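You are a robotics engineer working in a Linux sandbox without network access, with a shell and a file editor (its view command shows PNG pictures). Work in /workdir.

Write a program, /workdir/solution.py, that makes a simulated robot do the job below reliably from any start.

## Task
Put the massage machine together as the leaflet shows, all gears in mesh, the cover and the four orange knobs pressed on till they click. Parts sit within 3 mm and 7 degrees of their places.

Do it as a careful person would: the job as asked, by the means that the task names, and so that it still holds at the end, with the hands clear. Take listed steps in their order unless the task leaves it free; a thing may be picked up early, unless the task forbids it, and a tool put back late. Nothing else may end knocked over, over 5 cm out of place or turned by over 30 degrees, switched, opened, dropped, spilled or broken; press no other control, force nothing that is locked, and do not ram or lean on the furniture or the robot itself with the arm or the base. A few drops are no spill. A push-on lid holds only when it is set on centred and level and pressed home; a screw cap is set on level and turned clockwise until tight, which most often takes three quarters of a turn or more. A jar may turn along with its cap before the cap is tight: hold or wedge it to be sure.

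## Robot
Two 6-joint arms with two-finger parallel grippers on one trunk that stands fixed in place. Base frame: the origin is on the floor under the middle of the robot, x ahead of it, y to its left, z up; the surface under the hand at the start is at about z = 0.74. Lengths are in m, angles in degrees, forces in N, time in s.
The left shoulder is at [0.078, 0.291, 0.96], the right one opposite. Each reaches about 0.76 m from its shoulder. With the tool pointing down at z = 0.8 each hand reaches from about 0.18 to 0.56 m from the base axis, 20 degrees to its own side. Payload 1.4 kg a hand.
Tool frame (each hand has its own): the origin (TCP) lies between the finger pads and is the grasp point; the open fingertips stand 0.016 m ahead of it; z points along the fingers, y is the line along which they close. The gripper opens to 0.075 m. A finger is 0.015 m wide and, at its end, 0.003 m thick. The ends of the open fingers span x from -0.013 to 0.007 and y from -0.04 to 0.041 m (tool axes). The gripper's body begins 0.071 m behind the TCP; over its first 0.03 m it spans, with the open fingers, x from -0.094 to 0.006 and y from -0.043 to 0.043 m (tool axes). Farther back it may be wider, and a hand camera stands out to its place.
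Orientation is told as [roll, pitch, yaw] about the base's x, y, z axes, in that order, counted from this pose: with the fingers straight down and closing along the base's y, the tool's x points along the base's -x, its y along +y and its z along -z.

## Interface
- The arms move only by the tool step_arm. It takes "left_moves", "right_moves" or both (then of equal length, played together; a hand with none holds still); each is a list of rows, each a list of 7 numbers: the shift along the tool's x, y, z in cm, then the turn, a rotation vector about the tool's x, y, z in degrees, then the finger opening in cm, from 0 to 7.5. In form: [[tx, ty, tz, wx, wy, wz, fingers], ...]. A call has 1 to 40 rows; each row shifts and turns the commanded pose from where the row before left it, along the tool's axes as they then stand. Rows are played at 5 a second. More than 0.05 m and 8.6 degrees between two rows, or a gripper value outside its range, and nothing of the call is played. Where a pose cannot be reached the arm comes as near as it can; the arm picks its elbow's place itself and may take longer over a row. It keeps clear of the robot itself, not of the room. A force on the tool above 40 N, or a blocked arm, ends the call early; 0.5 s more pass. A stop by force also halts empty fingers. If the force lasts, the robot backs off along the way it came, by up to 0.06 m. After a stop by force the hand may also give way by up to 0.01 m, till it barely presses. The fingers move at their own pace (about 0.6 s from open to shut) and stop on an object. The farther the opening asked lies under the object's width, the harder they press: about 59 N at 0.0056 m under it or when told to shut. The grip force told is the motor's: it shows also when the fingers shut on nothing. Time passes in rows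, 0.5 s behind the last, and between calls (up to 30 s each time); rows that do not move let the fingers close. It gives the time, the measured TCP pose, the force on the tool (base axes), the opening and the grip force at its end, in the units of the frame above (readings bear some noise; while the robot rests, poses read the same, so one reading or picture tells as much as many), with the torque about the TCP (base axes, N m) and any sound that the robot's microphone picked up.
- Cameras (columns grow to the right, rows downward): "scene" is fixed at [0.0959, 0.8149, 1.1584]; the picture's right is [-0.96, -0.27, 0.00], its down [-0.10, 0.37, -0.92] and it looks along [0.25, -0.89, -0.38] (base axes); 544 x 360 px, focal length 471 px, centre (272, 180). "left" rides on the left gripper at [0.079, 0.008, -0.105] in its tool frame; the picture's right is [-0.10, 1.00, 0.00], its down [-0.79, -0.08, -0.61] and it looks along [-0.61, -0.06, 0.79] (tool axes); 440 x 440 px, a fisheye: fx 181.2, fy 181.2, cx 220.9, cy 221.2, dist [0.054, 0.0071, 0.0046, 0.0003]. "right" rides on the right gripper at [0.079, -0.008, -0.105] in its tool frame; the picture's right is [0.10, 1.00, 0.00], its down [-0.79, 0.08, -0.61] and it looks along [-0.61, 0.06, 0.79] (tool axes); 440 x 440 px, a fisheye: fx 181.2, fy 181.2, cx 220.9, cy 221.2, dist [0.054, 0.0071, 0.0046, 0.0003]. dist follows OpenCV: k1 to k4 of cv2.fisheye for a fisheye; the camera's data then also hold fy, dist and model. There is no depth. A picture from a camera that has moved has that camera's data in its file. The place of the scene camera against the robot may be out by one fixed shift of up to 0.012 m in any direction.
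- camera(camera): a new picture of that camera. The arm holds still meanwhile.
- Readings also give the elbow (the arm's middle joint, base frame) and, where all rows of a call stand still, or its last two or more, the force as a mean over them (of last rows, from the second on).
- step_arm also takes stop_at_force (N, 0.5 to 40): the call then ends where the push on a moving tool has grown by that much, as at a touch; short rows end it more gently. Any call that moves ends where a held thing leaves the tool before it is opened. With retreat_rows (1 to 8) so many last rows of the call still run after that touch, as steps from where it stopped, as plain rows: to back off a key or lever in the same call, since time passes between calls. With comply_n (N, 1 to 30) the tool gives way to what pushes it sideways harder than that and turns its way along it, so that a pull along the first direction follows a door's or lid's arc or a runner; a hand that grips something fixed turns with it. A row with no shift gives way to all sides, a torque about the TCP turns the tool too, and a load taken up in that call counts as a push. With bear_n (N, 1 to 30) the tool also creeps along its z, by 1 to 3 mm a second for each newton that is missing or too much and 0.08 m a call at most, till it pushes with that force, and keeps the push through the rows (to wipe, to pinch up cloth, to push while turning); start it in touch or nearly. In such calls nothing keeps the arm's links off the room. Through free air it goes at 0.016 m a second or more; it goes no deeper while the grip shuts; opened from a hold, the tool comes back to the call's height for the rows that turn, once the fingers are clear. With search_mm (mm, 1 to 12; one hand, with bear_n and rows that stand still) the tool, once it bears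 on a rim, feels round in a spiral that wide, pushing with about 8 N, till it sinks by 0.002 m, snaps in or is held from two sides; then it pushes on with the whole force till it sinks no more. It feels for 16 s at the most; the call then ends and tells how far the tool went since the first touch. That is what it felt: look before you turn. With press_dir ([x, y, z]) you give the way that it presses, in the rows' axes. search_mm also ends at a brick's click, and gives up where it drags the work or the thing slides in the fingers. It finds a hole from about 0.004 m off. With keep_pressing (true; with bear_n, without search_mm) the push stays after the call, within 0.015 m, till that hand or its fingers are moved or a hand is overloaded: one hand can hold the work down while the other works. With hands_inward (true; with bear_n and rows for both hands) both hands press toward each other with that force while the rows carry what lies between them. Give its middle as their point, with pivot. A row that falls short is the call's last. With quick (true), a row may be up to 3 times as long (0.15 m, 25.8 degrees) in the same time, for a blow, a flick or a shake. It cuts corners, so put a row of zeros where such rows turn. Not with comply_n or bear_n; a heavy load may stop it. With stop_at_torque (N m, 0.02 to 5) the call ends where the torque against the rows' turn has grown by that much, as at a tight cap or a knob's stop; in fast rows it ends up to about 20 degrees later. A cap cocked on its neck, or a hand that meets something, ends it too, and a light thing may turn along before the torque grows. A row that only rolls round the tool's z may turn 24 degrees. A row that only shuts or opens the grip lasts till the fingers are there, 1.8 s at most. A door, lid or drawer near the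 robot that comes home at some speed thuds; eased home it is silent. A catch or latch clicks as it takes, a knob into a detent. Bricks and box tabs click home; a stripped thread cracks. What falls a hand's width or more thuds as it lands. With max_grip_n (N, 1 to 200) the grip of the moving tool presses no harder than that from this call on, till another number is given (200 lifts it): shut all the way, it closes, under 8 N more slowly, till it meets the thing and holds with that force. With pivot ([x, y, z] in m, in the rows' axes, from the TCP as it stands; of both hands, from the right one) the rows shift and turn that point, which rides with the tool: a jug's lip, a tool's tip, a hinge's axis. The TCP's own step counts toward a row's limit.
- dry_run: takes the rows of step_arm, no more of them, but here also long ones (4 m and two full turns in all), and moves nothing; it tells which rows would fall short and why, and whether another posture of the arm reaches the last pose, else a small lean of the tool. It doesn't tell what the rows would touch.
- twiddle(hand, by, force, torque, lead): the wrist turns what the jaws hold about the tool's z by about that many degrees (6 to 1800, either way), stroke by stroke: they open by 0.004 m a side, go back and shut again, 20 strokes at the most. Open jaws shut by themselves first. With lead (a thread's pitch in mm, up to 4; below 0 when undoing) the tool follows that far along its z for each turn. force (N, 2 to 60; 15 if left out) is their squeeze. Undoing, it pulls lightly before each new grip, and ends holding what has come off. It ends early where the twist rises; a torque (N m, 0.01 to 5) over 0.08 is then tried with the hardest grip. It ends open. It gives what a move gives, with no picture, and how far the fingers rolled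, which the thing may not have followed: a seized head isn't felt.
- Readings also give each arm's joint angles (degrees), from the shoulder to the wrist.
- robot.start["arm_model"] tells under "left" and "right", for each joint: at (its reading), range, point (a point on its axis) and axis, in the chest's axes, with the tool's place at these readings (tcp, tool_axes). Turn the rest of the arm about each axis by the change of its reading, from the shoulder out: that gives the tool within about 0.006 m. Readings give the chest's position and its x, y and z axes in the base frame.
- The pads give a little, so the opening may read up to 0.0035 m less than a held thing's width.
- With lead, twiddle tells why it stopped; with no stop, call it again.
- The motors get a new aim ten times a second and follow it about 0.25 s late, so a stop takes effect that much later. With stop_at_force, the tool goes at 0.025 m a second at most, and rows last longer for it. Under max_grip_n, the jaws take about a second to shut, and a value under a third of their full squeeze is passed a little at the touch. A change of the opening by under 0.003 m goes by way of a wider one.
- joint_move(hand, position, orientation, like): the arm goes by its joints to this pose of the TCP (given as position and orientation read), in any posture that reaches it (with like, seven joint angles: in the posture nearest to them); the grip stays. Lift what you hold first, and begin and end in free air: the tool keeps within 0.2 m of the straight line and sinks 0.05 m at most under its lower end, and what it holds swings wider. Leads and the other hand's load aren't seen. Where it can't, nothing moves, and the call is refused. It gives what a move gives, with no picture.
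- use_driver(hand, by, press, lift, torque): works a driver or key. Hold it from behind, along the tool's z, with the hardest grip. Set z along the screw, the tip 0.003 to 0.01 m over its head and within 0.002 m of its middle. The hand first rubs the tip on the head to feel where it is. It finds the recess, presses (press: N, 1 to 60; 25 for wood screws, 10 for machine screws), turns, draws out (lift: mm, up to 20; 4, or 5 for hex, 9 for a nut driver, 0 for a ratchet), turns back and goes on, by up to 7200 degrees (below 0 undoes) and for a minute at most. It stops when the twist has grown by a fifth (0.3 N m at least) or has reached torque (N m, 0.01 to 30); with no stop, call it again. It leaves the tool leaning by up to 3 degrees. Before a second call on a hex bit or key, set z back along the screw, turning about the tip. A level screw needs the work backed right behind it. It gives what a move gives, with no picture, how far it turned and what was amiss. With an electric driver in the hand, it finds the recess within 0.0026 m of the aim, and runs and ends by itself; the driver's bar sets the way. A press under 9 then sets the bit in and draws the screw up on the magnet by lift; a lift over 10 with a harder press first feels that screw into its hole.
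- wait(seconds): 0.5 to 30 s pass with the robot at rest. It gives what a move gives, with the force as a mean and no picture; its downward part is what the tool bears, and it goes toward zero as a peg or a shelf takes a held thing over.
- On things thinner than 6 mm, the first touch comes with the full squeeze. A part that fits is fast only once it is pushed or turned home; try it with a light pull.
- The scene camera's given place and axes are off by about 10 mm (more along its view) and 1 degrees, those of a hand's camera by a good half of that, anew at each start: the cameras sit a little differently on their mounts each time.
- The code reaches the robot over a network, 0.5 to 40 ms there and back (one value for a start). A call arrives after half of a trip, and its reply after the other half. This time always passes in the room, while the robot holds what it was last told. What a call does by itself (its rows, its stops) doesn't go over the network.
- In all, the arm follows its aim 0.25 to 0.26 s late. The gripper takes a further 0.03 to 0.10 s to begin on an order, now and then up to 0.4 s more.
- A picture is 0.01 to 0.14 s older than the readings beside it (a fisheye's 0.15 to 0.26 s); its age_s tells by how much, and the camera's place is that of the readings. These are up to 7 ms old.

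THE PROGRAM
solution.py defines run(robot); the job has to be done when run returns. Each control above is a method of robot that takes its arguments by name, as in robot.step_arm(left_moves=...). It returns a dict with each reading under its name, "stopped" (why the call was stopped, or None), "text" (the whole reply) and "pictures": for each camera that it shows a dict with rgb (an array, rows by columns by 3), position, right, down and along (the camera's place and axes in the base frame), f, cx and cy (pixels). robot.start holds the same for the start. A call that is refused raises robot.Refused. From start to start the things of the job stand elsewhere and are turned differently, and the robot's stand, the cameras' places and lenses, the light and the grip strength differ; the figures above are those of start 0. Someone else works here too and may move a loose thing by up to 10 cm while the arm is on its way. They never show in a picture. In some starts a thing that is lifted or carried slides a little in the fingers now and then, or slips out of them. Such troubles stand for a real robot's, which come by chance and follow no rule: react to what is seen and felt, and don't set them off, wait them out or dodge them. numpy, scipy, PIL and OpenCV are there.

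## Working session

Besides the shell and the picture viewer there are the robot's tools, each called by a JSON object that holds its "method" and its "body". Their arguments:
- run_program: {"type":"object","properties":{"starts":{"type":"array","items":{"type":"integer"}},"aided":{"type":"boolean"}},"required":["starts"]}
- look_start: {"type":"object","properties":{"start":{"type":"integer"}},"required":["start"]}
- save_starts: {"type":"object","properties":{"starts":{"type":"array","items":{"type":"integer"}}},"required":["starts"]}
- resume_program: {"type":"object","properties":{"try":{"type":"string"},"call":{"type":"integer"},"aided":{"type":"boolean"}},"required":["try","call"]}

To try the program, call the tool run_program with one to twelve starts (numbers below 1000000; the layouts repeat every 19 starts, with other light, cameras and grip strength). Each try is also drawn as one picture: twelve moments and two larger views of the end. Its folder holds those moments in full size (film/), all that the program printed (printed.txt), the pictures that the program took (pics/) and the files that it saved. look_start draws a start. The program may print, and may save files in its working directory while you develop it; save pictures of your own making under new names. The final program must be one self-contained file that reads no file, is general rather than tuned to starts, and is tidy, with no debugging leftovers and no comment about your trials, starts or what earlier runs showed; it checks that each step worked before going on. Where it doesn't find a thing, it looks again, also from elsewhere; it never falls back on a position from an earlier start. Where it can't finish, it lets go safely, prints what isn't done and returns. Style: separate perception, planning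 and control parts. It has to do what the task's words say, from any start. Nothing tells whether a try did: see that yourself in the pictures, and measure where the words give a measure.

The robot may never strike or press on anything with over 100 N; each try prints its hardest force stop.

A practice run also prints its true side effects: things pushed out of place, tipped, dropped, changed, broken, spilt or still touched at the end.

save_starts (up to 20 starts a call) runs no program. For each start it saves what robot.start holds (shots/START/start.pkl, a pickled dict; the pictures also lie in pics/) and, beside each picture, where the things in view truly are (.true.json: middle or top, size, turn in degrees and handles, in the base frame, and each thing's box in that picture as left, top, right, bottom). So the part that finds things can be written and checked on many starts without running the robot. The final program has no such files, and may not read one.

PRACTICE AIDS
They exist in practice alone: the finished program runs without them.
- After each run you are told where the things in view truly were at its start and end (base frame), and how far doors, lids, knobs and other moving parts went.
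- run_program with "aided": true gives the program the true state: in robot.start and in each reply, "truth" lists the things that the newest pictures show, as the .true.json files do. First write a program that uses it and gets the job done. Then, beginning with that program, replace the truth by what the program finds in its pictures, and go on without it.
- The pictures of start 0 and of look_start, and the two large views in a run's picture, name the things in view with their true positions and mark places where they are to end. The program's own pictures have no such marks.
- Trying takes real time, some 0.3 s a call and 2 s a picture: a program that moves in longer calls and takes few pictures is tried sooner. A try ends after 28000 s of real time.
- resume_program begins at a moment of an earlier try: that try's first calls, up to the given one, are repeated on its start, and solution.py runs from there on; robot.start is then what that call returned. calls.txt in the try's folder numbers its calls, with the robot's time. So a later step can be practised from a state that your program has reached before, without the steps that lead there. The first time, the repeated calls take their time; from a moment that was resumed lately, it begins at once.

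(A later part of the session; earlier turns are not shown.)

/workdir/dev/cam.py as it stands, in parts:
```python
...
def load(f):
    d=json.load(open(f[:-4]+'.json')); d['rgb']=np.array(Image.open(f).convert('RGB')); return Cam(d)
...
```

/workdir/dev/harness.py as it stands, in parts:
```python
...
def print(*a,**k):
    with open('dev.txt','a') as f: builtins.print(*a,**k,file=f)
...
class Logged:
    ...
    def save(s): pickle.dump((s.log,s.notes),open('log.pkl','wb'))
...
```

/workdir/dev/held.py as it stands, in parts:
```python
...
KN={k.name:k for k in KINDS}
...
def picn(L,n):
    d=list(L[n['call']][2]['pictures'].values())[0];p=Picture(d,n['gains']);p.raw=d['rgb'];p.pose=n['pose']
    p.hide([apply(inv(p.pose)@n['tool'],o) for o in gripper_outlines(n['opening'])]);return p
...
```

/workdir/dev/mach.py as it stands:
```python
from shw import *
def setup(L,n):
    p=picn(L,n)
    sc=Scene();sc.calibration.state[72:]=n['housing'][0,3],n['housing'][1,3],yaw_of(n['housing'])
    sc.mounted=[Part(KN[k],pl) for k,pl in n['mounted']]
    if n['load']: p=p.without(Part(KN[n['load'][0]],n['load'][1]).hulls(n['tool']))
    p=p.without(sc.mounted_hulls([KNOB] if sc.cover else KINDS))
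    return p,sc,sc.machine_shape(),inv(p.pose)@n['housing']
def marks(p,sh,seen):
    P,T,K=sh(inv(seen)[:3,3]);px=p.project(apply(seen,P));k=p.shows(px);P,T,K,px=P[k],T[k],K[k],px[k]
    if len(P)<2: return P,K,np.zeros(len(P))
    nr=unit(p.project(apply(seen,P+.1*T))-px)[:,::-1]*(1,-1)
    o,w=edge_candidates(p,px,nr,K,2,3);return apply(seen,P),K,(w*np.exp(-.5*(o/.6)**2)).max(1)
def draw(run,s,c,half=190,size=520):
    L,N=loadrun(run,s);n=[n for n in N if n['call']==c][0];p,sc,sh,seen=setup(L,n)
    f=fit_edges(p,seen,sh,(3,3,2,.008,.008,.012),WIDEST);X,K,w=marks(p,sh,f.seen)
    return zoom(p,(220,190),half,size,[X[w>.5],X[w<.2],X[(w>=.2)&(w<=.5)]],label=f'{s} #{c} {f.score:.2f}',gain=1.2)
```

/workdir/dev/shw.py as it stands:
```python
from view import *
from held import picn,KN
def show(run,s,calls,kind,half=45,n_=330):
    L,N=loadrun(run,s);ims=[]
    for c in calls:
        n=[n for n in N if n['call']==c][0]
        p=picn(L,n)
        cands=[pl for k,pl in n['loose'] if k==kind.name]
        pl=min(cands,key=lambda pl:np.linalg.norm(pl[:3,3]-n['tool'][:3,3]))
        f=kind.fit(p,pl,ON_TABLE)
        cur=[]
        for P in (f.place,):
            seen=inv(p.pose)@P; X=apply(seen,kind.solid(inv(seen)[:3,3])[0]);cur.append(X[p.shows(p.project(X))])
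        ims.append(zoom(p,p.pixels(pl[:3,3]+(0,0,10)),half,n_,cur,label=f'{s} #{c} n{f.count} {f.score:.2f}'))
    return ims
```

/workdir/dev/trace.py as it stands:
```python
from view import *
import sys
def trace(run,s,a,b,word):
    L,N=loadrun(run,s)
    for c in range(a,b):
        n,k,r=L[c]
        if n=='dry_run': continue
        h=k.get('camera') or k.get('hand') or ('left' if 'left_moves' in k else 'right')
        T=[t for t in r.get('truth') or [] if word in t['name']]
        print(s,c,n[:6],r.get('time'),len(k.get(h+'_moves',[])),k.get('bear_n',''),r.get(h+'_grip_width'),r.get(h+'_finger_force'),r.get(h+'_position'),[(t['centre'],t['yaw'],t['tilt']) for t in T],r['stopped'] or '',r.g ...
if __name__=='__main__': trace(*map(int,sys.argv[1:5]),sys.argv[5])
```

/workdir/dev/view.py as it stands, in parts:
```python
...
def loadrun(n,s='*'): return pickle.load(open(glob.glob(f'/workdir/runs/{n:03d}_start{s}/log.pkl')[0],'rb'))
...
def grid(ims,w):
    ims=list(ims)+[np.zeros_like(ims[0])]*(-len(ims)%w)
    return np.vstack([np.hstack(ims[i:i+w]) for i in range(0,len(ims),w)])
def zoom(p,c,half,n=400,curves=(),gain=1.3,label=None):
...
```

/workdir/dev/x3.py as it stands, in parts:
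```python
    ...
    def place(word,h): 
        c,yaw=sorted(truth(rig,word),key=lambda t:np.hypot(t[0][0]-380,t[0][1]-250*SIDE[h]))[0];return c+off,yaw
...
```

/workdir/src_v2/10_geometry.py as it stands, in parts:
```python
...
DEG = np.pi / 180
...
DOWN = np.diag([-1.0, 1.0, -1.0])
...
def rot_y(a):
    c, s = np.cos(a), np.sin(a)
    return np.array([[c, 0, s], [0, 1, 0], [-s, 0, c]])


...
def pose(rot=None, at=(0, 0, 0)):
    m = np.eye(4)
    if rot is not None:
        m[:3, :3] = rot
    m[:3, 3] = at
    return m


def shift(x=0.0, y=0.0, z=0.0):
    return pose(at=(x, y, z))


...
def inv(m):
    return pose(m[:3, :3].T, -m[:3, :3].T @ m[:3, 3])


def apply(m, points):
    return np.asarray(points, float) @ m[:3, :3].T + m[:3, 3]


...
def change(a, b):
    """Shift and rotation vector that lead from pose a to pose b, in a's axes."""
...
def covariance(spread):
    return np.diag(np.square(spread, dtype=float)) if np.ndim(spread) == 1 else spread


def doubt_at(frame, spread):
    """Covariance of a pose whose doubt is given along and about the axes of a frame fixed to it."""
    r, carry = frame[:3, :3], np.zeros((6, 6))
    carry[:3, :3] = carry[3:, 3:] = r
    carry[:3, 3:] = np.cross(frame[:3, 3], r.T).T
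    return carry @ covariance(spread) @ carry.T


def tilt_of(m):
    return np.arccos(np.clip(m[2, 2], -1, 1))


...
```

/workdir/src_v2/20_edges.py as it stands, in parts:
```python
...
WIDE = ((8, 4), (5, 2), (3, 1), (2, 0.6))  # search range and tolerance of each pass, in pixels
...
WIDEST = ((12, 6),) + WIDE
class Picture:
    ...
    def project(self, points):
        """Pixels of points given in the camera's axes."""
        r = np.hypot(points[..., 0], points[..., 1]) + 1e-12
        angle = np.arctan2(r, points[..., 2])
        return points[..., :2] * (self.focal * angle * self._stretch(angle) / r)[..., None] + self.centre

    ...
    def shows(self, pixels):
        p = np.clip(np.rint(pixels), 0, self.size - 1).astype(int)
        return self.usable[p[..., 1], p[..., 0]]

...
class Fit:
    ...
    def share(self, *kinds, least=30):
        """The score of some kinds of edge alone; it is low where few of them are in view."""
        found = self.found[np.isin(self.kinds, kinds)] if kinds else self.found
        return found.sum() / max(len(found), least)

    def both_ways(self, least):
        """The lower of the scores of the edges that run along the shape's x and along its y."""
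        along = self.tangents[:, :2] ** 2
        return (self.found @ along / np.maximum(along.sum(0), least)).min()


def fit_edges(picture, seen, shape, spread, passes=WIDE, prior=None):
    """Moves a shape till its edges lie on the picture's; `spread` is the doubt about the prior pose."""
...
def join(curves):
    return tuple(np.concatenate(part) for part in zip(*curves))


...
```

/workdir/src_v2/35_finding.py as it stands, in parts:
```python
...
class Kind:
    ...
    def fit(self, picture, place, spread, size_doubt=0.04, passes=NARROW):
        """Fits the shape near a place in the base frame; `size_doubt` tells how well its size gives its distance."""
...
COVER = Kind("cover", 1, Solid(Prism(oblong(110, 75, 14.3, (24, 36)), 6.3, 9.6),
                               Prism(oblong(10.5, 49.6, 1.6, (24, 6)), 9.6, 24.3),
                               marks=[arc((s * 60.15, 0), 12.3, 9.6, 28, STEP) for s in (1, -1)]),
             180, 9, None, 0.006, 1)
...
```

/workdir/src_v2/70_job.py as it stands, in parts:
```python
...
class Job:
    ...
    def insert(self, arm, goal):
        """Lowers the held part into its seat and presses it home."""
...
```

View /workdir/tmp/a.png

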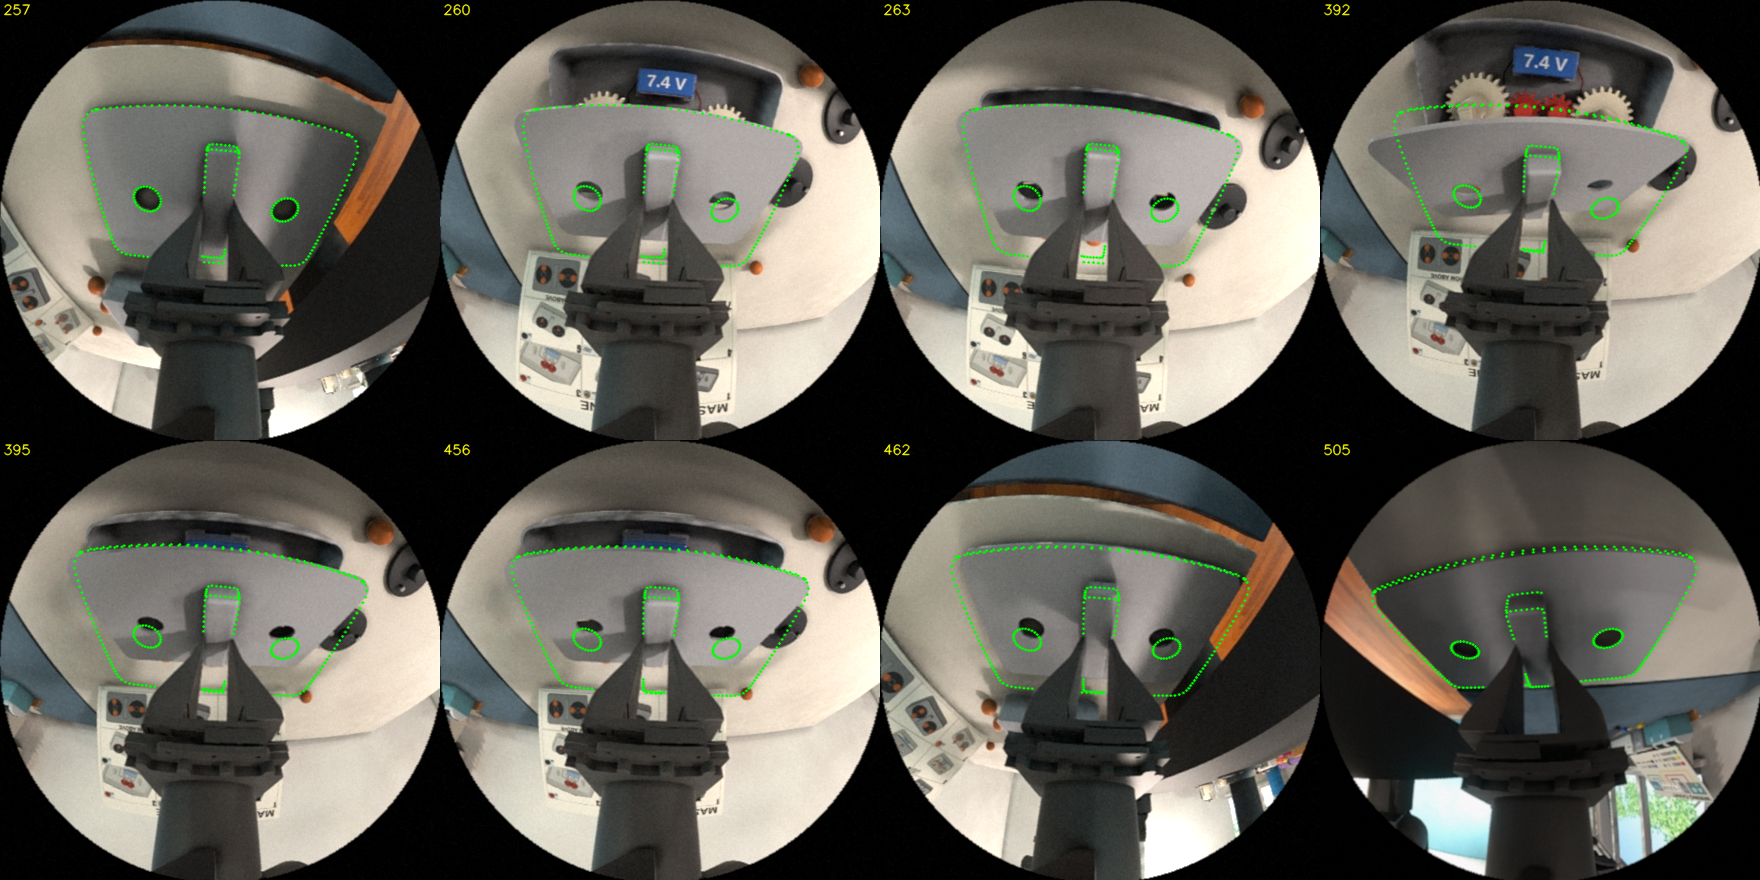

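```bash
cd /workdir/dev && export OMP_NUM_THREADS=1 OPENBLAS_NUM_THREADS=1 && python trace.py 21 3 255 261 cover | cut -c1-230; python trace.py 21 3 346 352 cover| cut -c1-230; python trace.py 21 3 387 393 cover| cut -c1-230; python trace.py 21 11 184 191 cover| cut -c1-230; python trace.py 21 3 503 513 cover| cut -c1-230; python - <<'E'
from view import *
L,N=loadrun(21,3)
print(L[350][2]['text'][:1200])
print([t for t in L[257][2]['truth'] if 'cover' in t['name']])
E
```

```text
3 255 step_a 401.7 3  0.041 0.1 [0.2672, -0.1913, 0.7648] [([0.267, -0.185, 0.752], 4.0, 0)]  
3 256 step_a 402.8 2  0.0216 57.2 [0.2676, -0.1913, 0.7645] [([0.266, -0.185, 0.752], 5.0, 0)]  
3 257 camera None 0  None None None [([0.266, -0.185, 0.752], 5.0, 0)]  
3 258 step_a 404.6 6  0.0216 57.2 [0.2696, -0.1905, 0.7955] [([0.267, -0.184, 0.783], 5.0, 0)]  
3 259 step_a 410.6 26  0.0212 56.5 [0.3693, 0.0471, 0.8549] [([0.364, 0.052, 0.83], -87.0, 15)]  
3 260 camera None 0  None None None [([0.364, 0.052, 0.83], -87.0, 15)]  
3 346 step_a 538.9 3  0.0414 0.1 [0.2612, -0.1927, 0.7624] [([0.263, -0.189, 0.752], 4.0, 0)]  
3 347 step_a 540.0 2  0.0216 56.6 [0.2617, -0.1923, 0.7625] [([0.262, -0.189, 0.753], 5.0, 0)]  
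3 348 camera None 0  None None None [([0.262, -0.189, 0.753], 5.0, 0)]  
3 349 step_a 541.8 6  0.0 29.8 [0.2638, -0.1924, 0.7941] [([0.263, -0.191, 0.752], 5.0, 0)]  
3 350 step_a 542.8 28  0.0 29.6 [0.2646, -0.192, 0.7953] [([0.263, -0.191, 0.752], 5.0, 0)] stopped in row 1 (right hand): the held thing left the tool; the commanded pose is now the measured one 
3 351 joint_ 543.5 0  0.0 29.3 [0.2645, -0.192, 0.7954] [([0.263, -0.191, 0.752], 5.0, 0)]  
3 387 step_a 606.9 3  0.041 0.0 [0.2631, -0.1981, 0.7645] [([0.263, -0.191, 0.752], 5.0, 0)]  
3 388 step_a 608.0 2  0.0216 56.8 [0.2634, -0.1984, 0.764] [([0.262, -0.191, 0.753], 5.0, 0)]  
3 389 camera None 0  None None None [([0.262, -0.191, 0.753], 5.0, 0)]  
3 390 step_a 609.6 5  0.0216 56.9 [0.2616, -0.1995, 0.7929] [([0.26, -0.192, 0.781], 5.0, 1)]  
3 391 step_a 615.6 26  0.0212 57.0 [0.3707, 0.0472, 0.8576] [([0.365, 0.053, 0.83], -85.0, 28)]  
3 392 camera None 0  None None None [([0.365, 0.053, 0.83], -85.0, 28)]  
11 184 step_a 274.8 3  0.0418 0.1 [0.4595, -0.2828, 0.7664] [([0.46, -0.278, 0.752], 9.0, 0)]  
11 185 step_a 275.9 2  0.0216 55.9 [0.4591, -0.2831, 0.7662] [([0.459, -0.278, 0.752], 9.0, 0)]  
11 186 camera None 0  None None None [([0.459, -0.278, 0.752], 9.0, 0)]  
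11 187 step_a 277.6 6  0.0216 55.8 [0.4559, -0.2827, 0.7919] [([0.456, -0.278, 0.777], 9.0, 1)]  
11 188 step_a 279.9 20  0.0 43.1 [0.4874, -0.2213, 0.8487] [([0.45, -0.278, 0.752], 3.0, 0)] stopped in row 8 (right hand): the held thing left the tool; the commanded pose is now the measured one 
11 189 joint_ 280.6 0  0.0 43.4 [0.4867, -0.2203, 0.8476] [([0.45, -0.278, 0.752], 3.0, 0)]  
11 190 step_a 281.9 2  0.041 0.2 [0.4867, -0.2207, 0.8478] [([0.45, -0.278, 0.752], 3.0, 0)]  
3 503 step_a 794.5 4  0.041 0.1 [0.2409, -0.2053, 0.781] [([0.257, -0.193, 0.752], 5.0, 0)]  
3 504 step_a 795.6 2  0.0216 56.6 [0.2413, -0.2052, 0.781] [([0.258, -0.193, 0.752], 5.0, 0)]  
3 505 camera None 0  None None None [([0.258, -0.193, 0.752], 5.0, 0)]  
3 506 step_a 797.4 6  0.0216 56.7 [0.243, -0.1998, 0.8045] [([0.257, -0.188, 0.774], 5.0, 1)]  
3 507 step_a 802.3 21  0.0212 56.6 [0.3562, 0.0356, 0.8662] [([0.372, 0.049, 0.834], 92.0, 10)]  
3 508 camera None 0  None None None [([0.372, 0.049, 0.834], 92.0, 10)]  
3 509 step_a 804.8 7  0.0212 57.3 [0.2948, 0.035, 0.9202] [([0.313, 0.051, 0.888], 93.0, 9)]  
3 510 camera None 0  None None None [([0.313, 0.051, 0.888], 93.0, 9)]  
3 511 step_a 807.1 8  0.0212 56.8 [0.2938, 0.035, 0.8465] [([0.313, 0.052, 0.815], 93.0, 9)]  
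3 512 camera None 0  None None None [([0.313, 0.052, 0.815], 93.0, 9)]  
time: 542.8
left_position: [0.2815, 0.4228, 0.9501]
left_orientation: [-0.6, -6.0, 0.9]
left_wrist_force: [-1.4, 0.4, 0.4]
left_torque: [0.0, -0.01, -0.02]
left_grip_width: 0.0418
left_finger_force: 0.1
left_joint angles: [-26.8, 0.1, 0.0, 110.5, 64.2, 86.9, -25.8]
left_elbow: [0.078, 0.309, 1.2241]
right_position: [0.2646, -0.192, 0.7953]
right_orientation: [-3.2, -0.6, -85.0]
right_wrist_force: [-0.1, 0.0, 1.6]
right_torque: [-0.02, 0.03, 0.0]
right_grip_width: 0.0
right_finger_force: 29.6
right_joint angles: [17.0, 8.8, 0.0, 142.2, 32.2, 89.9, 101.9]
right_elbow: [0.1182, -0.282, 1.221]
right joints allow a turn about the tool's z of: [10.0, -230.0]
chest position: [-0.0001, -0.0, 0.9598]
chest axes: [[1.0, 0.0, 0.0], [0.0, 1.0, 0.0], [0.0, 0.0, 1.0]]
stopped in row 1 (right hand): the held thing left the tool; the commanded pose is now the measured one
[{'name': 'machine cover', 'centre': [0.266, -0.185, 0.752], 'size': [0.22, 0.15, 0.025], 'yaw': 5.0, 'tilt': 0, 'foot_top_z': [0.74, 0.765]}]
```

```bash
cd /workdir/dev && export OMP_NUM_THREADS=1 OPENBLAS_NUM_THREADS=1 && cat > slides2.py <<'E'
from view import *
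import sys
def reading(r,h):
    return pose(Rotation.from_euler('xyz',r[h+'_orientation'],degrees=True).as_matrix()@DOWN,np.array(r[h+'_position'])*1e3)
for d in sorted(g for r in sys.argv[1:] for g in glob.glob(f'/workdir/runs/{int(r):03d}_start*')):
    try: L,N=pickle.load(open(d+'/log.pkl','rb'))
    except OSError: continue
    o=[];name=None
    for c,(n,k,r) in enumerate(L):
        if n!='step_arm': continue
        h='left' if 'left_moves' in k else 'right'
        T=r.get('truth') or []
        shut=k[h+'_moves'][-1][-1]==0
        if not shut: name=None; continue
        tool=reading(r,h)
        if name is None:
            if r[h+'_grip_width']<.005: continue
            t=min(T,key=lambda t:np.linalg.norm(np.array(t['centre'])*1e3-tool[:3,3]));name=t['name'];last=None;t0=r['time'];o.append(' '+name.split()[-1][:3]+('' if len(name.split()[-1])>2 else name[:3]));nn=0
        t=[t for t in T if t['name']==name]
        if 'bear_n' in k: nn=9
        if not t or nn>=9: continue
        v=apply(inv(tool),np.array(t[0]['centre'])*1e3)
        if last is not None and abs(v[2]-last[2])>3.5: o[-1]+=f"(#{c} +{r['time']-t0:.0f}s dz{v[2]-last[2]:.0f} t{t[0]['tilt']} w{r[h+'_grip_width']*1e3:.1f})"
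        last=v
    print(d[-11:],''.join(o))
E
python slides2.py 18 19 20 21
```

```text
/018_start0  pac mot gea gea(#108 +2s dz17 t0 w14.7)(#109 +6s dz60 t0 w14.7)(#111 +7s dz-13 t0 w14.7) gea(#124 +2s dz30 t0 w14.7)(#125 +5s dz31 t0 w14.7)(#127 +6s dz-13 t0 w14.7) gea(#145 +8s dz-4 t1 w21.0) gea(#167 +2s dz27 t0 w21.0)(#168 +4s dz40 t0 w21.0)(#170 +5s dz-17 t0 w21.0)(#171 +6s dz-12 t0 w21.0) cov(#200 +15s dz-5 t3 w21.7) cov(#253 +15s dz-5 t1 w21.3) cov(#307 +15s dz-4 t2 w21.3) cov(#360 +15s dz-6 t1 w21.3) cov(#413 +15s dz-4 t1 w21.7) cov(#467 +15s dz-4 t1 w21.3) cov(#520 +16s dz-4 t2 w21.3)
018_start10  pac mot gea(#126 +2s dz28 t0 w14.6)(#127 +4s dz45 t0 w14.6)(#129 +5s dz-15 t0 w14.6) gea gea gea(#197 +2s dz27 t0 w21.0)(#198 +4s dz121 t0 w21.0)(#200 +5s dz-12 t0 w21.0)(#201 +6s dz-11 t0 w21.0) cov cov cov cov cov cov cov
018_start13  pac mot mot(#109 +4s dz19 t6 w12.6)(#111 +6s dz-19 t2 w12.6) gea gea(#166 +2s dz30 t0 w14.8)(#167 +5s dz76 t0 w14.8)(#169 +6s dz-13 t0 w14.8) gea(#190 +2s dz25 t0 w21.0)(#191 +5s dz34 t0 w21.0)(#193 +6s dz-24 t0 w21.0) gea cov cov cov cov cov cov cov
018_start14  pac(#39 +5s dz10 t1 w51.2) mot gea gea(#155 +2s dz30 t0 w14.6)(#156 +5s dz105 t0 w14.6)(#158 +6s dz-8 t0 w14.6) gea gea(#241 +2s dz24 t0 w20.8)(#242 +4s dz100 t0 w20.8)(#244 +6s dz-19 t0 w20.8)(#245 +7s dz-9 t0 w20.8) cov(#264 +6s dz4 t0 w21.6)(#269 +13s dz4 t1 w21.1) cov(#314 +6s dz-4 t1 w21.5) dis(#347 +2s dz30 t0 w22.2)(#348 +5s dz47 t0 w22.2)(#350 +7s dz-14 t0 w22.2) dis kno(#388 +2s dz32 t0 w27.2)(#389 +6s dz58 t0 w27.2)(#391 +8s dz30 t0 w27.2)(#393 +10s dz-33 t0 w27.2)(#394 +11s dz-13 t0 w27.2) kno kno(#445 +2s dz31 t0 w27.2)(#446 +7s dz112 t0 w27.2)(#448 +8s dz-11 t0 w27.2)(#449 +9s dz-13 t0 w27.2) kno(#507 +2s dz31 t0 w27.3)(#508 +6s dz84 t0 w27.3)(#510 +7s dz-12 t0 w27.3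)(#511 +8s dz-11 t0 w27.3)(#514 +11s dz-4 t0 w27.3)
019_start13 
020_start13 
/021_start0  pac mot gea gea(#107 +2s dz18 t0 w14.7)(#108 +9s dz75 t0 w14.7)(#110 +10s dz-11 t0 w14.7) gea(#123 +2s dz32 t0 w14.7)(#124 +5s dz26 t0 w14.7)(#126 +6s dz-11 t0 w14.7) gea gea(#163 +2s dz29 t0 w21.0)(#164 +6s dz42 t0 w21.0)(#166 +7s dz-20 t0 w21.0)(#167 +9s dz-12 t0 w21.0) cov dis(#209 +2s dz30 t0 w22.0)(#210 +5s dz48 t0 w22.0)(#212 +6s dz-14 t0 w22.0) dis kno(#252 +2s dz30 t0 w27.3)(#253 +6s dz128 t0 w27.3)(#255 +8s dz-15 t0 w27.3)(#257 +10s dz-4 t0 w27.3) kno kno(#306 +2s dz31 t0 w26.9)(#307 +7s dz82 t0 w26.9)(#309 +8s dz-9 t0 w26.9)(#310 +9s dz-13 t0 w26.9) kno(#332 +2s dz34 t0 w27.3)(#333 +7s dz60 t0 w27.3)(#335 +9s dz-13 t0 w27.3)(#336 +10s dz-11 t0 w27.3)(#338 +12s dz-4 t0 w27.3)
021_start10  pac mot gea(#85 +2s dz32 t0 w14.6)(#86 +6s dz48 t0 w14.6)(#88 +8s dz-20 t0 w14.6) gea gea gea(#157 +2s dz26 t0 w21.0)(#158 +5s dz128 t0 w21.0)(#160 +7s dz-20 t0 w21.0)(#161 +8s dz-10 t0 w21.0) cov dis(#204 +2s dz31 t0 w22.1)(#205 +6s dz60 t0 w22.1)(#207 +8s dz-18 t0 w22.1)(#209 +9s dz-4 t0 w22.1) dis kno(#248 +2s dz30 t0 w27.2)(#249 +9s dz63 t0 w27.2)(#251 +10s dz-16 t0 w27.2)(#253 +12s dz-4 t0 w27.2) kno(#274 +2s dz30 t0 w27.2)(#275 +5s dz73 t0 w27.2)(#277 +7s dz-14 t0 w27.2)(#278 +9s dz-11 t0 w27.2) kno kno(#327 +2s dz31 t0 w27.4)(#328 +8s dz69 t0 w27.4)(#330 +10s dz-12 t0 w27.4)(#331 +11s dz-12 t0 w27.4)
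021_start11  pac pac mot gea(#100 +2s dz29 t0 w14.8)(#101 +6s dz110 t0 w14.8)(#103 +7s dz-13 t0 w14.8) gea gea gea(#164 +2s dz26 t0 w20.9)(#165 +6s dz149 t0 w20.9)(#167 +8s dz-19 t0 w20.9)(#168 +9s dz-8 t0 w20.9) cov(#188 +4s dz70 t0 w0.0) cov dis dis(#287 +2s dz28 t0 w22.0)(#288 +6s dz-29 t0 w22.0)(#290 +7s dz-12 t0 w22.0)(#292 +8s dz-4 t0 w22.0) dis kno(#346 +2s dz31 t0 w27.7)(#347 +5s dz67 t0 w27.7)(#349 +6s dz-15 t0 w27.7) kno(#377 +2s dz30 t0 w27.4)(#378 +6s dz57 t0 w27.4)(#380 +8s dz-6 t0 w27.4)(#381 +10s dz-18 t0 w27.4) kno kno(#433 +2s dz30 t0 w27.4)(#434 +5s dz41 t0 w27.4)(#436 +7s dz-13 t0 w27.4)(#437 +8s dz-11 t0 w27.4)
021_start13  pac mot gea gea(#118 +2s dz28 t0 w14.8)(#119 +6s dz79 t0 w14.8)(#121 +7s dz-14 t0 w14.8) kno(#143 +2s dz28 t0 w27.4)(#144 +9s dz24 t0 w27.4)(#146 +10s dz-17 t0 w27.4) gea(#161 +2s dz28 t0 w21.0)(#162 +6s dz26 t0 w21.0)(#164 +8s dz-14 t0 w21.0) gea cov dis(#231 +2s dz32 t0 w21.8)(#232 +8s dz68 t0 w21.8)(#234 +10s dz-13 t0 w21.8) dis(#253 +6s dz4 t0 w22.1) kno kno(#299 +2s dz30 t0 w27.4)(#300 +8s dz66 t0 w27.4)(#302 +9s dz-10 t0 w27.4)(#303 +10s dz-13 t0 w27.4) kno(#320 +2s dz31 t0 w27.2)(#321 +6s dz52 t0 w27.2)(#323 +7s dz-7 t0 w27.2)(#324 +8s dz-12 t0 w27.2) kno(#349 +2s dz28 t0 w27.4)(#350 +4s dz28 t0 w27.4)(#351 +6s dz-33 t0 w27.4)(#353 +8s dz-20 t0 w27.4) kno(#366 +2s dz31 t0 w27.2)(#367 +7s dz98 t0 w27.2)(#369 +8s dz-12 t0 w27.2)(#370 +9s dz-12 t0 w27.2)
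/021_start3  pac(#38 +7s dz5 t0 w51.1) mot(#64 +5s dz-4 t1 w12.6) gea(#84 +6s dz-6 t1 w14.8) gea(#105 +2s dz31 t0 w14.8)(#106 +6s dz26 t0 w14.8)(#108 +7s dz-16 t0 w14.8) kno(#144 +2s dz26 t0 w27.0)(#145 +6s dz31 t0 w27.0)(#147 +8s dz-18 t0 w27.0) kno(#163 +2s dz29 t0 w27.4)(#164 +7s dz42 t0 w27.4)(#166 +9s dz-28 t0 w27.4) gea(#179 +2s dz28 t0 w20.9)(#180 +5s dz-4 t0 w20.9)(#182 +7s dz-17 t0 w20.9) gea cov(#259 +8s dz13 t15 w21.2) cov(#349 +2s dz33 t0 w0.0) cov(#391 +8s dz13 t28 w21.2) cov(#507 +7s dz12 t10 w21.2) dis dis(#569 +2s dz33 t0 w21.6)(#570 +6s dz63 t0 w21.6)(#572 +8s dz-17 t0 w21.6)(#574 +9s dz-4 t0 w21.6) kno(#592 +8s dz-6 t1 w27.4) kno(#617 +2s dz29 t0 w27.4)(#618 +5s dz88 t0 w27.4)(#620 +7s dz-21 t0 w27.4) kno(#644 +2s dz29 t0 w27.4)(#645 +5s dz74 t0 w27.4)(#647 +7s dz-20 t0 w27.4)(#649 +8s dz-4 t0 w27.4) kno(#672 +2s dz31 t0 w27.4)(#673 +8s dz71 t0 w27.4)(#675 +9s dz-11 t0 w27.4)(#676 +10s dz-13 t0 w27.4)
/021_start7  pac pac mot mot gea(#120 +2s dz28 t0 w14.7)(#121 +7s dz41 t0 w14.7)(#123 +8s dz-18 t0 w14.7) gea gea gea gea gea(#244 +2s dz21 t0 w20.8)(#245 +6s dz202 t0 w20.8)(#247 +7s dz-5 t0 w20.8) gea(#263 +2s dz29 t0 w21.0)(#264 +6s dz50 t0 w21.0)(#266 +8s dz-20 t0 w21.0)(#267 +9s dz-13 t0 w21.0) cov dis(#309 +2s dz30 t0 w21.6)(#310 +9s dz64 t0 w21.6)(#312 +10s dz-16 t0 w21.6) dis kno(#349 +2s dz31 t0 w27.3)(#350 +8s dz66 t0 w27.3)(#352 +9s dz-17 t0 w27.3) kno(#368 +2s dz30 t0 w27.3)(#369 +5s dz72 t0 w27.3)(#371 +7s dz-10 t0 w27.3)(#372 +8s dz-12 t0 w27.3) kno(#390 +2s dz32 t0 w27.3)(#391 +8s dz72 t0 w27.3)(#393 +10s dz-9 t0 w27.3)(#394 +11s dz-16 t0 w27.5) kno
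```

```bash
cd /workdir/dev && export OMP_NUM_THREADS=1 OPENBLAS_NUM_THREADS=1 && cat > ../tmp/h1.py <<'E'
import sys;sys.path.insert(0,'/workdir/dev')
from shw import *
import time
def multi(p,tool,kind,place,tilts,slides):
    tips=tool@shift(z=14)
    doubt=doubt_at(inv(place)@shift(z=14),(1.0,0.3,0.2,0.004,0.05,0.01))+covariance((0,0,3,0,0,0))
    fits=[]
    for s in slides:
        for t in tilts:
            g=tips@pose(rot_y(t*DEG))@inv(tips)@shift(z=-s)@tool@place
            f=kind.fit(p,g,doubt,0.02,WIDE);f.g=(s,t);fits.append(f)
    return fits
for run,s in ((21,3),(18,14),(21,11),(21,0),(18,10)):
    L,N=loadrun(run,s);first=None;cnt=0
    for n in N:
        if not n['load']: first=None;cnt=0;continue
        name=n['load'][0]
        if name not in('cover','battery'): continue
        cnt+=1
        if cnt==1: continue
        if first is None: first=n['load'][1]
        if cnt>4: continue
        if run==18 and s==10 and n['call']>330: continue
        T=[t for t in L[n['call']][2]['truth'] if name in t['name']]
        if not T: continue
        p=picn(L,n);k=KN[name];t0=time.time()
        fits=multi(p,n['tool'],k,first,(0,-8,8,-16,16,-24,24,-32,32) if k is COVER else (0,-12,12),(0,6,12))
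        f=max(fits,key=lambda f:f.share(least=25))
        sl=((n['tool']@first)@[0,0,12,1]-f.place@[0,0,12,1])[2]
        print(run,s,n['call'],name[:3],'share0 %.2f best %.2f n%d'%(fits[0].share(least=25),f.share(least=25),f.count),f.g,'slid %.1f tilt %.1f true %d'%(sl,tilt_of(f.place)/DEG,T[0]['tilt']),'dz %.1f'%((f.place@[0,0,T[0]['size'][2]*500,1])[2]-T[0]['centre'][2]*1e3),'%.1fs'%(time.time()-t0))
E
python ../tmp/h1.py
```

```text
21 3 39 bat share0 0.67 best 0.67 n65 (0, 0) slid 1.0 tilt 1.2 true 0 dz -0.7 0.1s
21 3 42 bat share0 0.68 best 0.68 n65 (0, 0) slid 0.2 tilt 0.5 true 1 dz -0.7 0.1s
21 3 48 bat share0 0.64 best 0.69 n64 (0, -12) slid -0.1 tilt 6.3 true 1 dz -0.6 0.1s
21 3 260 cov share0 0.36 best 0.49 n274 (6, 16) slid 9.0 tilt 14.7 true 15 dz -0.4 0.4s
21 3 263 cov share0 0.35 best 0.51 n272 (6, 16) slid 8.6 tilt 11.8 true 12 dz 0.7 0.4s
21 3 268 cov share0 0.34 best 0.52 n273 (0, 16) slid 8.1 tilt 11.8 true 12 dz -0.3 0.4s
21 3 392 cov share0 0.15 best 0.24 n265 (0, 8) slid 1.8 tilt 10.4 true 28 dz 10.8 0.4s
21 3 395 cov share0 0.36 best 0.41 n266 (0, -8) slid 1.0 tilt 7.3 true 15 dz 13.1 0.4s
21 3 401 cov share0 0.39 best 0.54 n279 (6, 16) slid 12.5 tilt 13.0 true 13 dz 1.5 0.5s
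21 3 508 cov share0 0.33 best 0.52 n269 (12, -16) slid 9.3 tilt 10.4 true 10 dz -0.4 0.5s
21 3 510 cov share0 0.46 best 0.48 n268 (12, -16) slid 9.2 tilt 9.9 true 9 dz -0.4 0.5s
21 3 512 cov share0 0.44 best 0.59 n268 (12, -8) slid 8.8 tilt 9.2 true 9 dz 0.9 0.5s
18 14 40 bat share0 0.27 best 0.82 n69 (12, 0) slid 8.3 tilt 1.5 true 1 dz -0.2 0.1s
18 14 43 bat share0 0.58 best 0.58 n61 (0, 0) slid -5.3 tilt 0.2 true 0 dz 13.9 0.1s
18 14 49 bat share0 0.15 best 0.58 n68 (6, 0) slid 7.8 tilt 1.7 true 0 dz 0.4 0.1s
18 14 265 cov share0 0.72 best 0.72 n268 (0, -8) slid -0.2 tilt 0.3 true 0 dz -0.5 0.5s
18 14 267 cov share0 0.70 best 0.70 n267 (12, 0) slid 1.1 tilt 0.4 true 0 dz -1.2 0.5s
18 14 270 cov share0 0.61 best 0.62 n272 (6, 0) slid 9.9 tilt 1.3 true 1 dz 1.0 0.5s
18 14 315 cov share0 0.69 best 0.69 n263 (0, 8) slid 0.1 tilt 1.0 true 1 dz 0.4 0.6s
18 14 317 cov share0 0.65 best 0.65 n263 (0, -8) slid 0.1 tilt 0.5 true 1 dz 0.4 0.6s
18 14 319 cov share0 0.68 best 0.68 n263 (6, 0) slid 0.5 tilt 0.9 true 1 dz -0.8 0.6s
21 11 40 bat share0 0.27 best 0.47 n32 (6, 0) slid 1.1 tilt 1.2 true 1 dz -3.8 0.1s
21 11 56 bat share0 0.87 best 0.87 n63 (6, 0) slid 0.6 tilt 0.4 true 0 dz 0.1 0.1s
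21 11 59 bat share0 0.40 best 0.43 n63 (0, -12) slid -3.6 tilt 13.9 true 0 dz 3.4 0.1s
21 11 62 bat share0 0.55 best 0.66 n65 (6, -12) slid 0.6 tilt 12.0 true 0 dz -0.4 0.1s
21 11 230 cov share0 0.71 best 0.71 n264 (6, -8) slid -0.8 tilt 0.6 true 1 dz -0.3 0.6s
21 11 233 cov share0 0.77 best 0.77 n264 (0, -8) slid -1.5 tilt 0.3 true 0 dz 1.5 0.6s
21 11 238 cov share0 0.66 best 0.67 n265 (6, 8) slid -1.0 tilt 0.7 true 1 dz -0.1 0.6s
21 0 39 bat share0 0.77 best 0.77 n63 (0, 0) slid 0.6 tilt 2.4 true 0 dz -1.2 0.1s
21 0 42 bat share0 0.90 best 0.90 n65 (0, 0) slid 0.2 tilt 2.2 true 2 dz -1.3 0.1s
21 0 48 bat share0 0.61 best 0.61 n65 (0, 0) slid 0.0 tilt 2.2 true 2 dz -0.5 0.1s
21 0 186 cov share0 0.63 best 0.63 n231 (6, 0) slid 0.9 tilt 0.1 true 0 dz -1.3 0.5s
21 0 189 cov share0 0.73 best 0.74 n231 (6, -8) slid 1.4 tilt 0.2 true 0 dz -1.1 0.5s
21 0 192 cov share0 0.77 best 0.77 n231 (0, 0) slid -0.1 tilt 0.1 true 0 dz -0.4 0.6s
18 10 40 bat share0 0.69 best 0.71 n67 (0, -12) slid 0.2 tilt 3.6 true 0 dz 5.2 0.1s
18 10 43 bat share0 0.90 best 0.90 n66 (0, 0) slid 0.4 tilt 2.4 true 0 dz 0.4 0.1s
18 10 49 bat share0 0.66 best 0.66 n66 (6, 0) slid 1.1 tilt 3.4 true 1 dz -0.9 0.1s
18 10 221 cov share0 0.67 best 0.68 n242 (0, 8) slid -0.0 tilt 0.3 true 0 dz 0.5 0.6s
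18 10 223 cov share0 0.69 best 0.69 n230 (0, -8) slid -0.0 tilt 0.2 true 0 dz 0.7 0.5s
18 10 225 cov share0 0.63 best 0.65 n244 (0, 8) slid -0.1 tilt 0.5 true 1 dz 0.4 0.5s
18 10 272 cov share0 0.68 best 0.68 n230 (0, 8) slid 0.1 tilt 0.3 true 0 dz 0.6 0.6s
18 10 274 cov share0 0.68 best 0.68 n230 (0, 8) slid 0.0 tilt 0.1 true 0 dz 0.1 0.5s
18 10 276 cov share0 0.64 best 0.64 n229 (6, -8) slid 1.5 tilt 0.7 true 0 dz -0.4 0.5s
18 10 324 cov share0 0.69 best 0.70 n240 (0, 8) slid -0.1 tilt 0.5 true 0 dz 0.0 0.4s
18 10 326 cov share0 0.69 best 0.71 n243 (0, 8) slid -0.1 tilt 0.2 true 0 dz -0.3 0.4s
18 10 328 cov share0 0.67 best 0.68 n240 (0, 8) slid -0.0 tilt 0.2 true 0 dz 0.2 0.5s
```

```bash
cd /workdir/dev && export OMP_NUM_THREADS=1 OPENBLAS_NUM_THREADS=1 && cat > ../tmp/h2.py <<'E'
import sys;sys.path.insert(0,'/workdir/dev')
from shw import *
import time
def multi(p,tool,kind,place,tilts,slides):
    tips=tool@shift(z=14)
    doubt=doubt_at(inv(place)@shift(z=14),(4,0.5,0.2,0.012,0.07,0.015))+covariance((0,0,4,0,0,0))
    fits=[]
    for s in slides:
        for t in tilts:
            g=tips@pose(rot_y(t*DEG))@inv(tips)@shift(z=-s)@tool@place
            f=kind.fit(p,g,doubt,0.01,WIDEST);f.g=(s,t);fits.append(f)
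    return fits
L,N=loadrun(21,3);ims=[]
for c0,c in ((257,260),(257,263),(389,392),(389,395),(389,401),(505,508),(505,510),(505,512)):
    first=[n for n in N if n['call']>c0][0]['load'][1]
    n=[n for n in N if n['call']==c][0]
    T=[t for t in L[n['call']][2]['truth'] if 'cover' in t['name']]
    p=picn(L,n);k=COVER
    fits=multi(p,n['tool'],k,first,(0,-12,12,-24,24,-36,36),(0,9))
    f=max(fits,key=lambda f:f.share(least=25))
    print(c,'best %.2f n%d'%(f.share(least=25),f.count),f.g,'tilt %.1f true %d'%(tilt_of(f.place)/DEG,T[0]['tilt']),'dz %.1f'%((f.place@[0,0,T[0]['size'][2]*500,1])[2]-T[0]['centre'][2]*1e3),change(n['tool']@first,f.place)*[1,1,1,57,57,57],sorted([round(f.share(),2) for f in fits])[::-1][:6])
    P=k.solid(inv(f.seen)[:3,3])[0];X=apply(f.seen,P);X=X[p.shows(p.project(X))]
    if len(X)==len(f.found): cur=[X[f.found>.5],X[f.found<=.5]]
    else: cur=[X]
    ims.append(zoom(p,(220,180),170,440,cur,label=c,gain=1.1))
save(grid(ims,4))
E
python ../tmp/h2.py
```

```text
260 best 0.61 n273 (0, 24) tilt 15.3 true 15 dz 0.5 [  0.54  -6.04  -7.71 -15.25  -1.49  -0.03] [np.float64(0.61), np.float64(0.6), np.float64(0.6), np.float64(0.6), np.float64(0.35), np.float64(0.35)]
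263 best 0.54 n272 (0, 12) tilt 12.2 true 12 dz 1.1 [  0.17  -6.    -7.83 -13.96  -0.79  -0.11] [np.float64(0.54), np.float64(0.54), np.float64(0.53), np.float64(0.5), np.float64(0.37), np.float64(0.33)]
392 best 0.24 n267 (0, 12) tilt 11.8 true 28 dz 12.9 [ -0.09  -3.67   0.51 -12.29  -0.27   0.4 ] [np.float64(0.24), np.float64(0.21), np.float64(0.21), np.float64(0.19), np.float64(0.17), np.float64(0.17)]
395 best 0.57 n279 (9, 24) tilt 14.9 true 15 dz 0.6 [  0.8   -7.36 -12.81 -17.17  -1.88   0.19] [np.float64(0.57), np.float64(0.56), np.float64(0.42), np.float64(0.37), np.float64(0.36), np.float64(0.34)]
401 best 0.58 n279 (9, 24) tilt 13.2 true 13 dz 0.4 [  0.44  -6.81 -12.88 -15.96  -1.1    0.39] [np.float64(0.58), np.float64(0.57), np.float64(0.41), np.float64(0.4), np.float64(0.37), np.float64(0.36)]
508 best 0.56 n268 (0, -12) tilt 10.3 true 10 dz 0.5 [ 0.28 -4.5  -8.26 -9.95 -1.2   0.1 ] [np.float64(0.56), np.float64(0.56), np.float64(0.56), np.float64(0.56), np.float64(0.36), np.float64(0.33)]
510 best 0.52 n268 (9, 0) tilt 9.7 true 9 dz -0.1 [ 0.13 -4.96 -8.75 -9.87 -1.17  0.01] [np.float64(0.52), np.float64(0.52), np.float64(0.52), np.float64(0.49), np.float64(0.42), np.float64(0.37)]
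512 best 0.64 n268 (0, -12) tilt 9.3 true 9 dz 1.0 [ 0.2  -4.42 -8.48 -9.8  -1.26  0.01] [np.float64(0.64), np.float64(0.63), np.float64(0.63), np.float64(0.63), np.float64(0.42), np.float64(0.34)]
```

View /workdir/tmp/a.png

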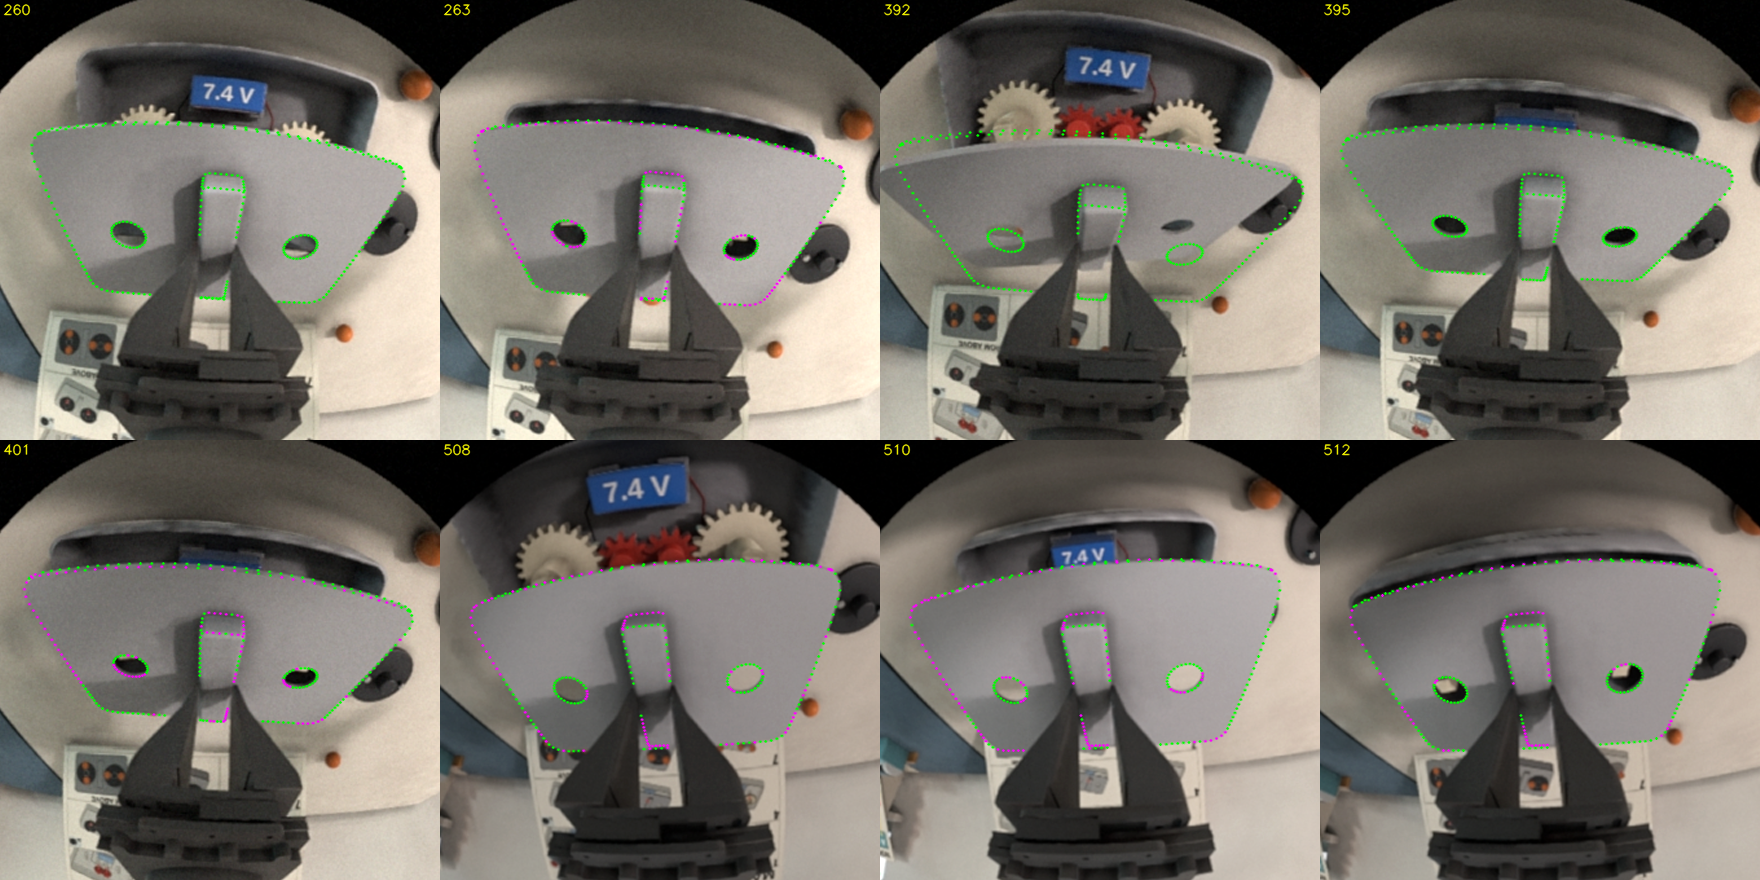

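```bash
cd /workdir/dev && export OMP_NUM_THREADS=1 OPENBLAS_NUM_THREADS=1 && cat > ../tmp/v2.py <<'E'
import sys;sys.path.insert(0,'/workdir/dev')
from mach import *
ims=[]
L,N=loadrun(21,11)
for c in (259,261,263,265):
    ims.append(draw(21,11,c,190,440))
    n=[n for n in N if n['call']==c][0];p,sc,sh,seen=setup(L,n)
    f=fit_edges(p,seen,sh,(3,3,2,.008,.008,.012),WIDEST);print(c,f.count,f.both_ways(35),f.share(least=90),f.found@f.tangents[:,:2]**2,(f.tangents[:,:2]**2).sum(0))
save(grid(ims,4))
E
python ../tmp/v2.py
```

```text
259 132 0.2817955795350706 0.5322440150105293 [55.33 12.05] [86.23 42.77]
261 103 0.30363771019775904 0.6733391768977056 [58.73 10.63] [79.48 23.52]
263 97 0.3464236779967277 0.6524757277094746 [51.17 12.12] [66.59 30.41]
265 60 0.06122455055506667 0.526483184529268 [45.24  2.14] [56.77  3.23]
```

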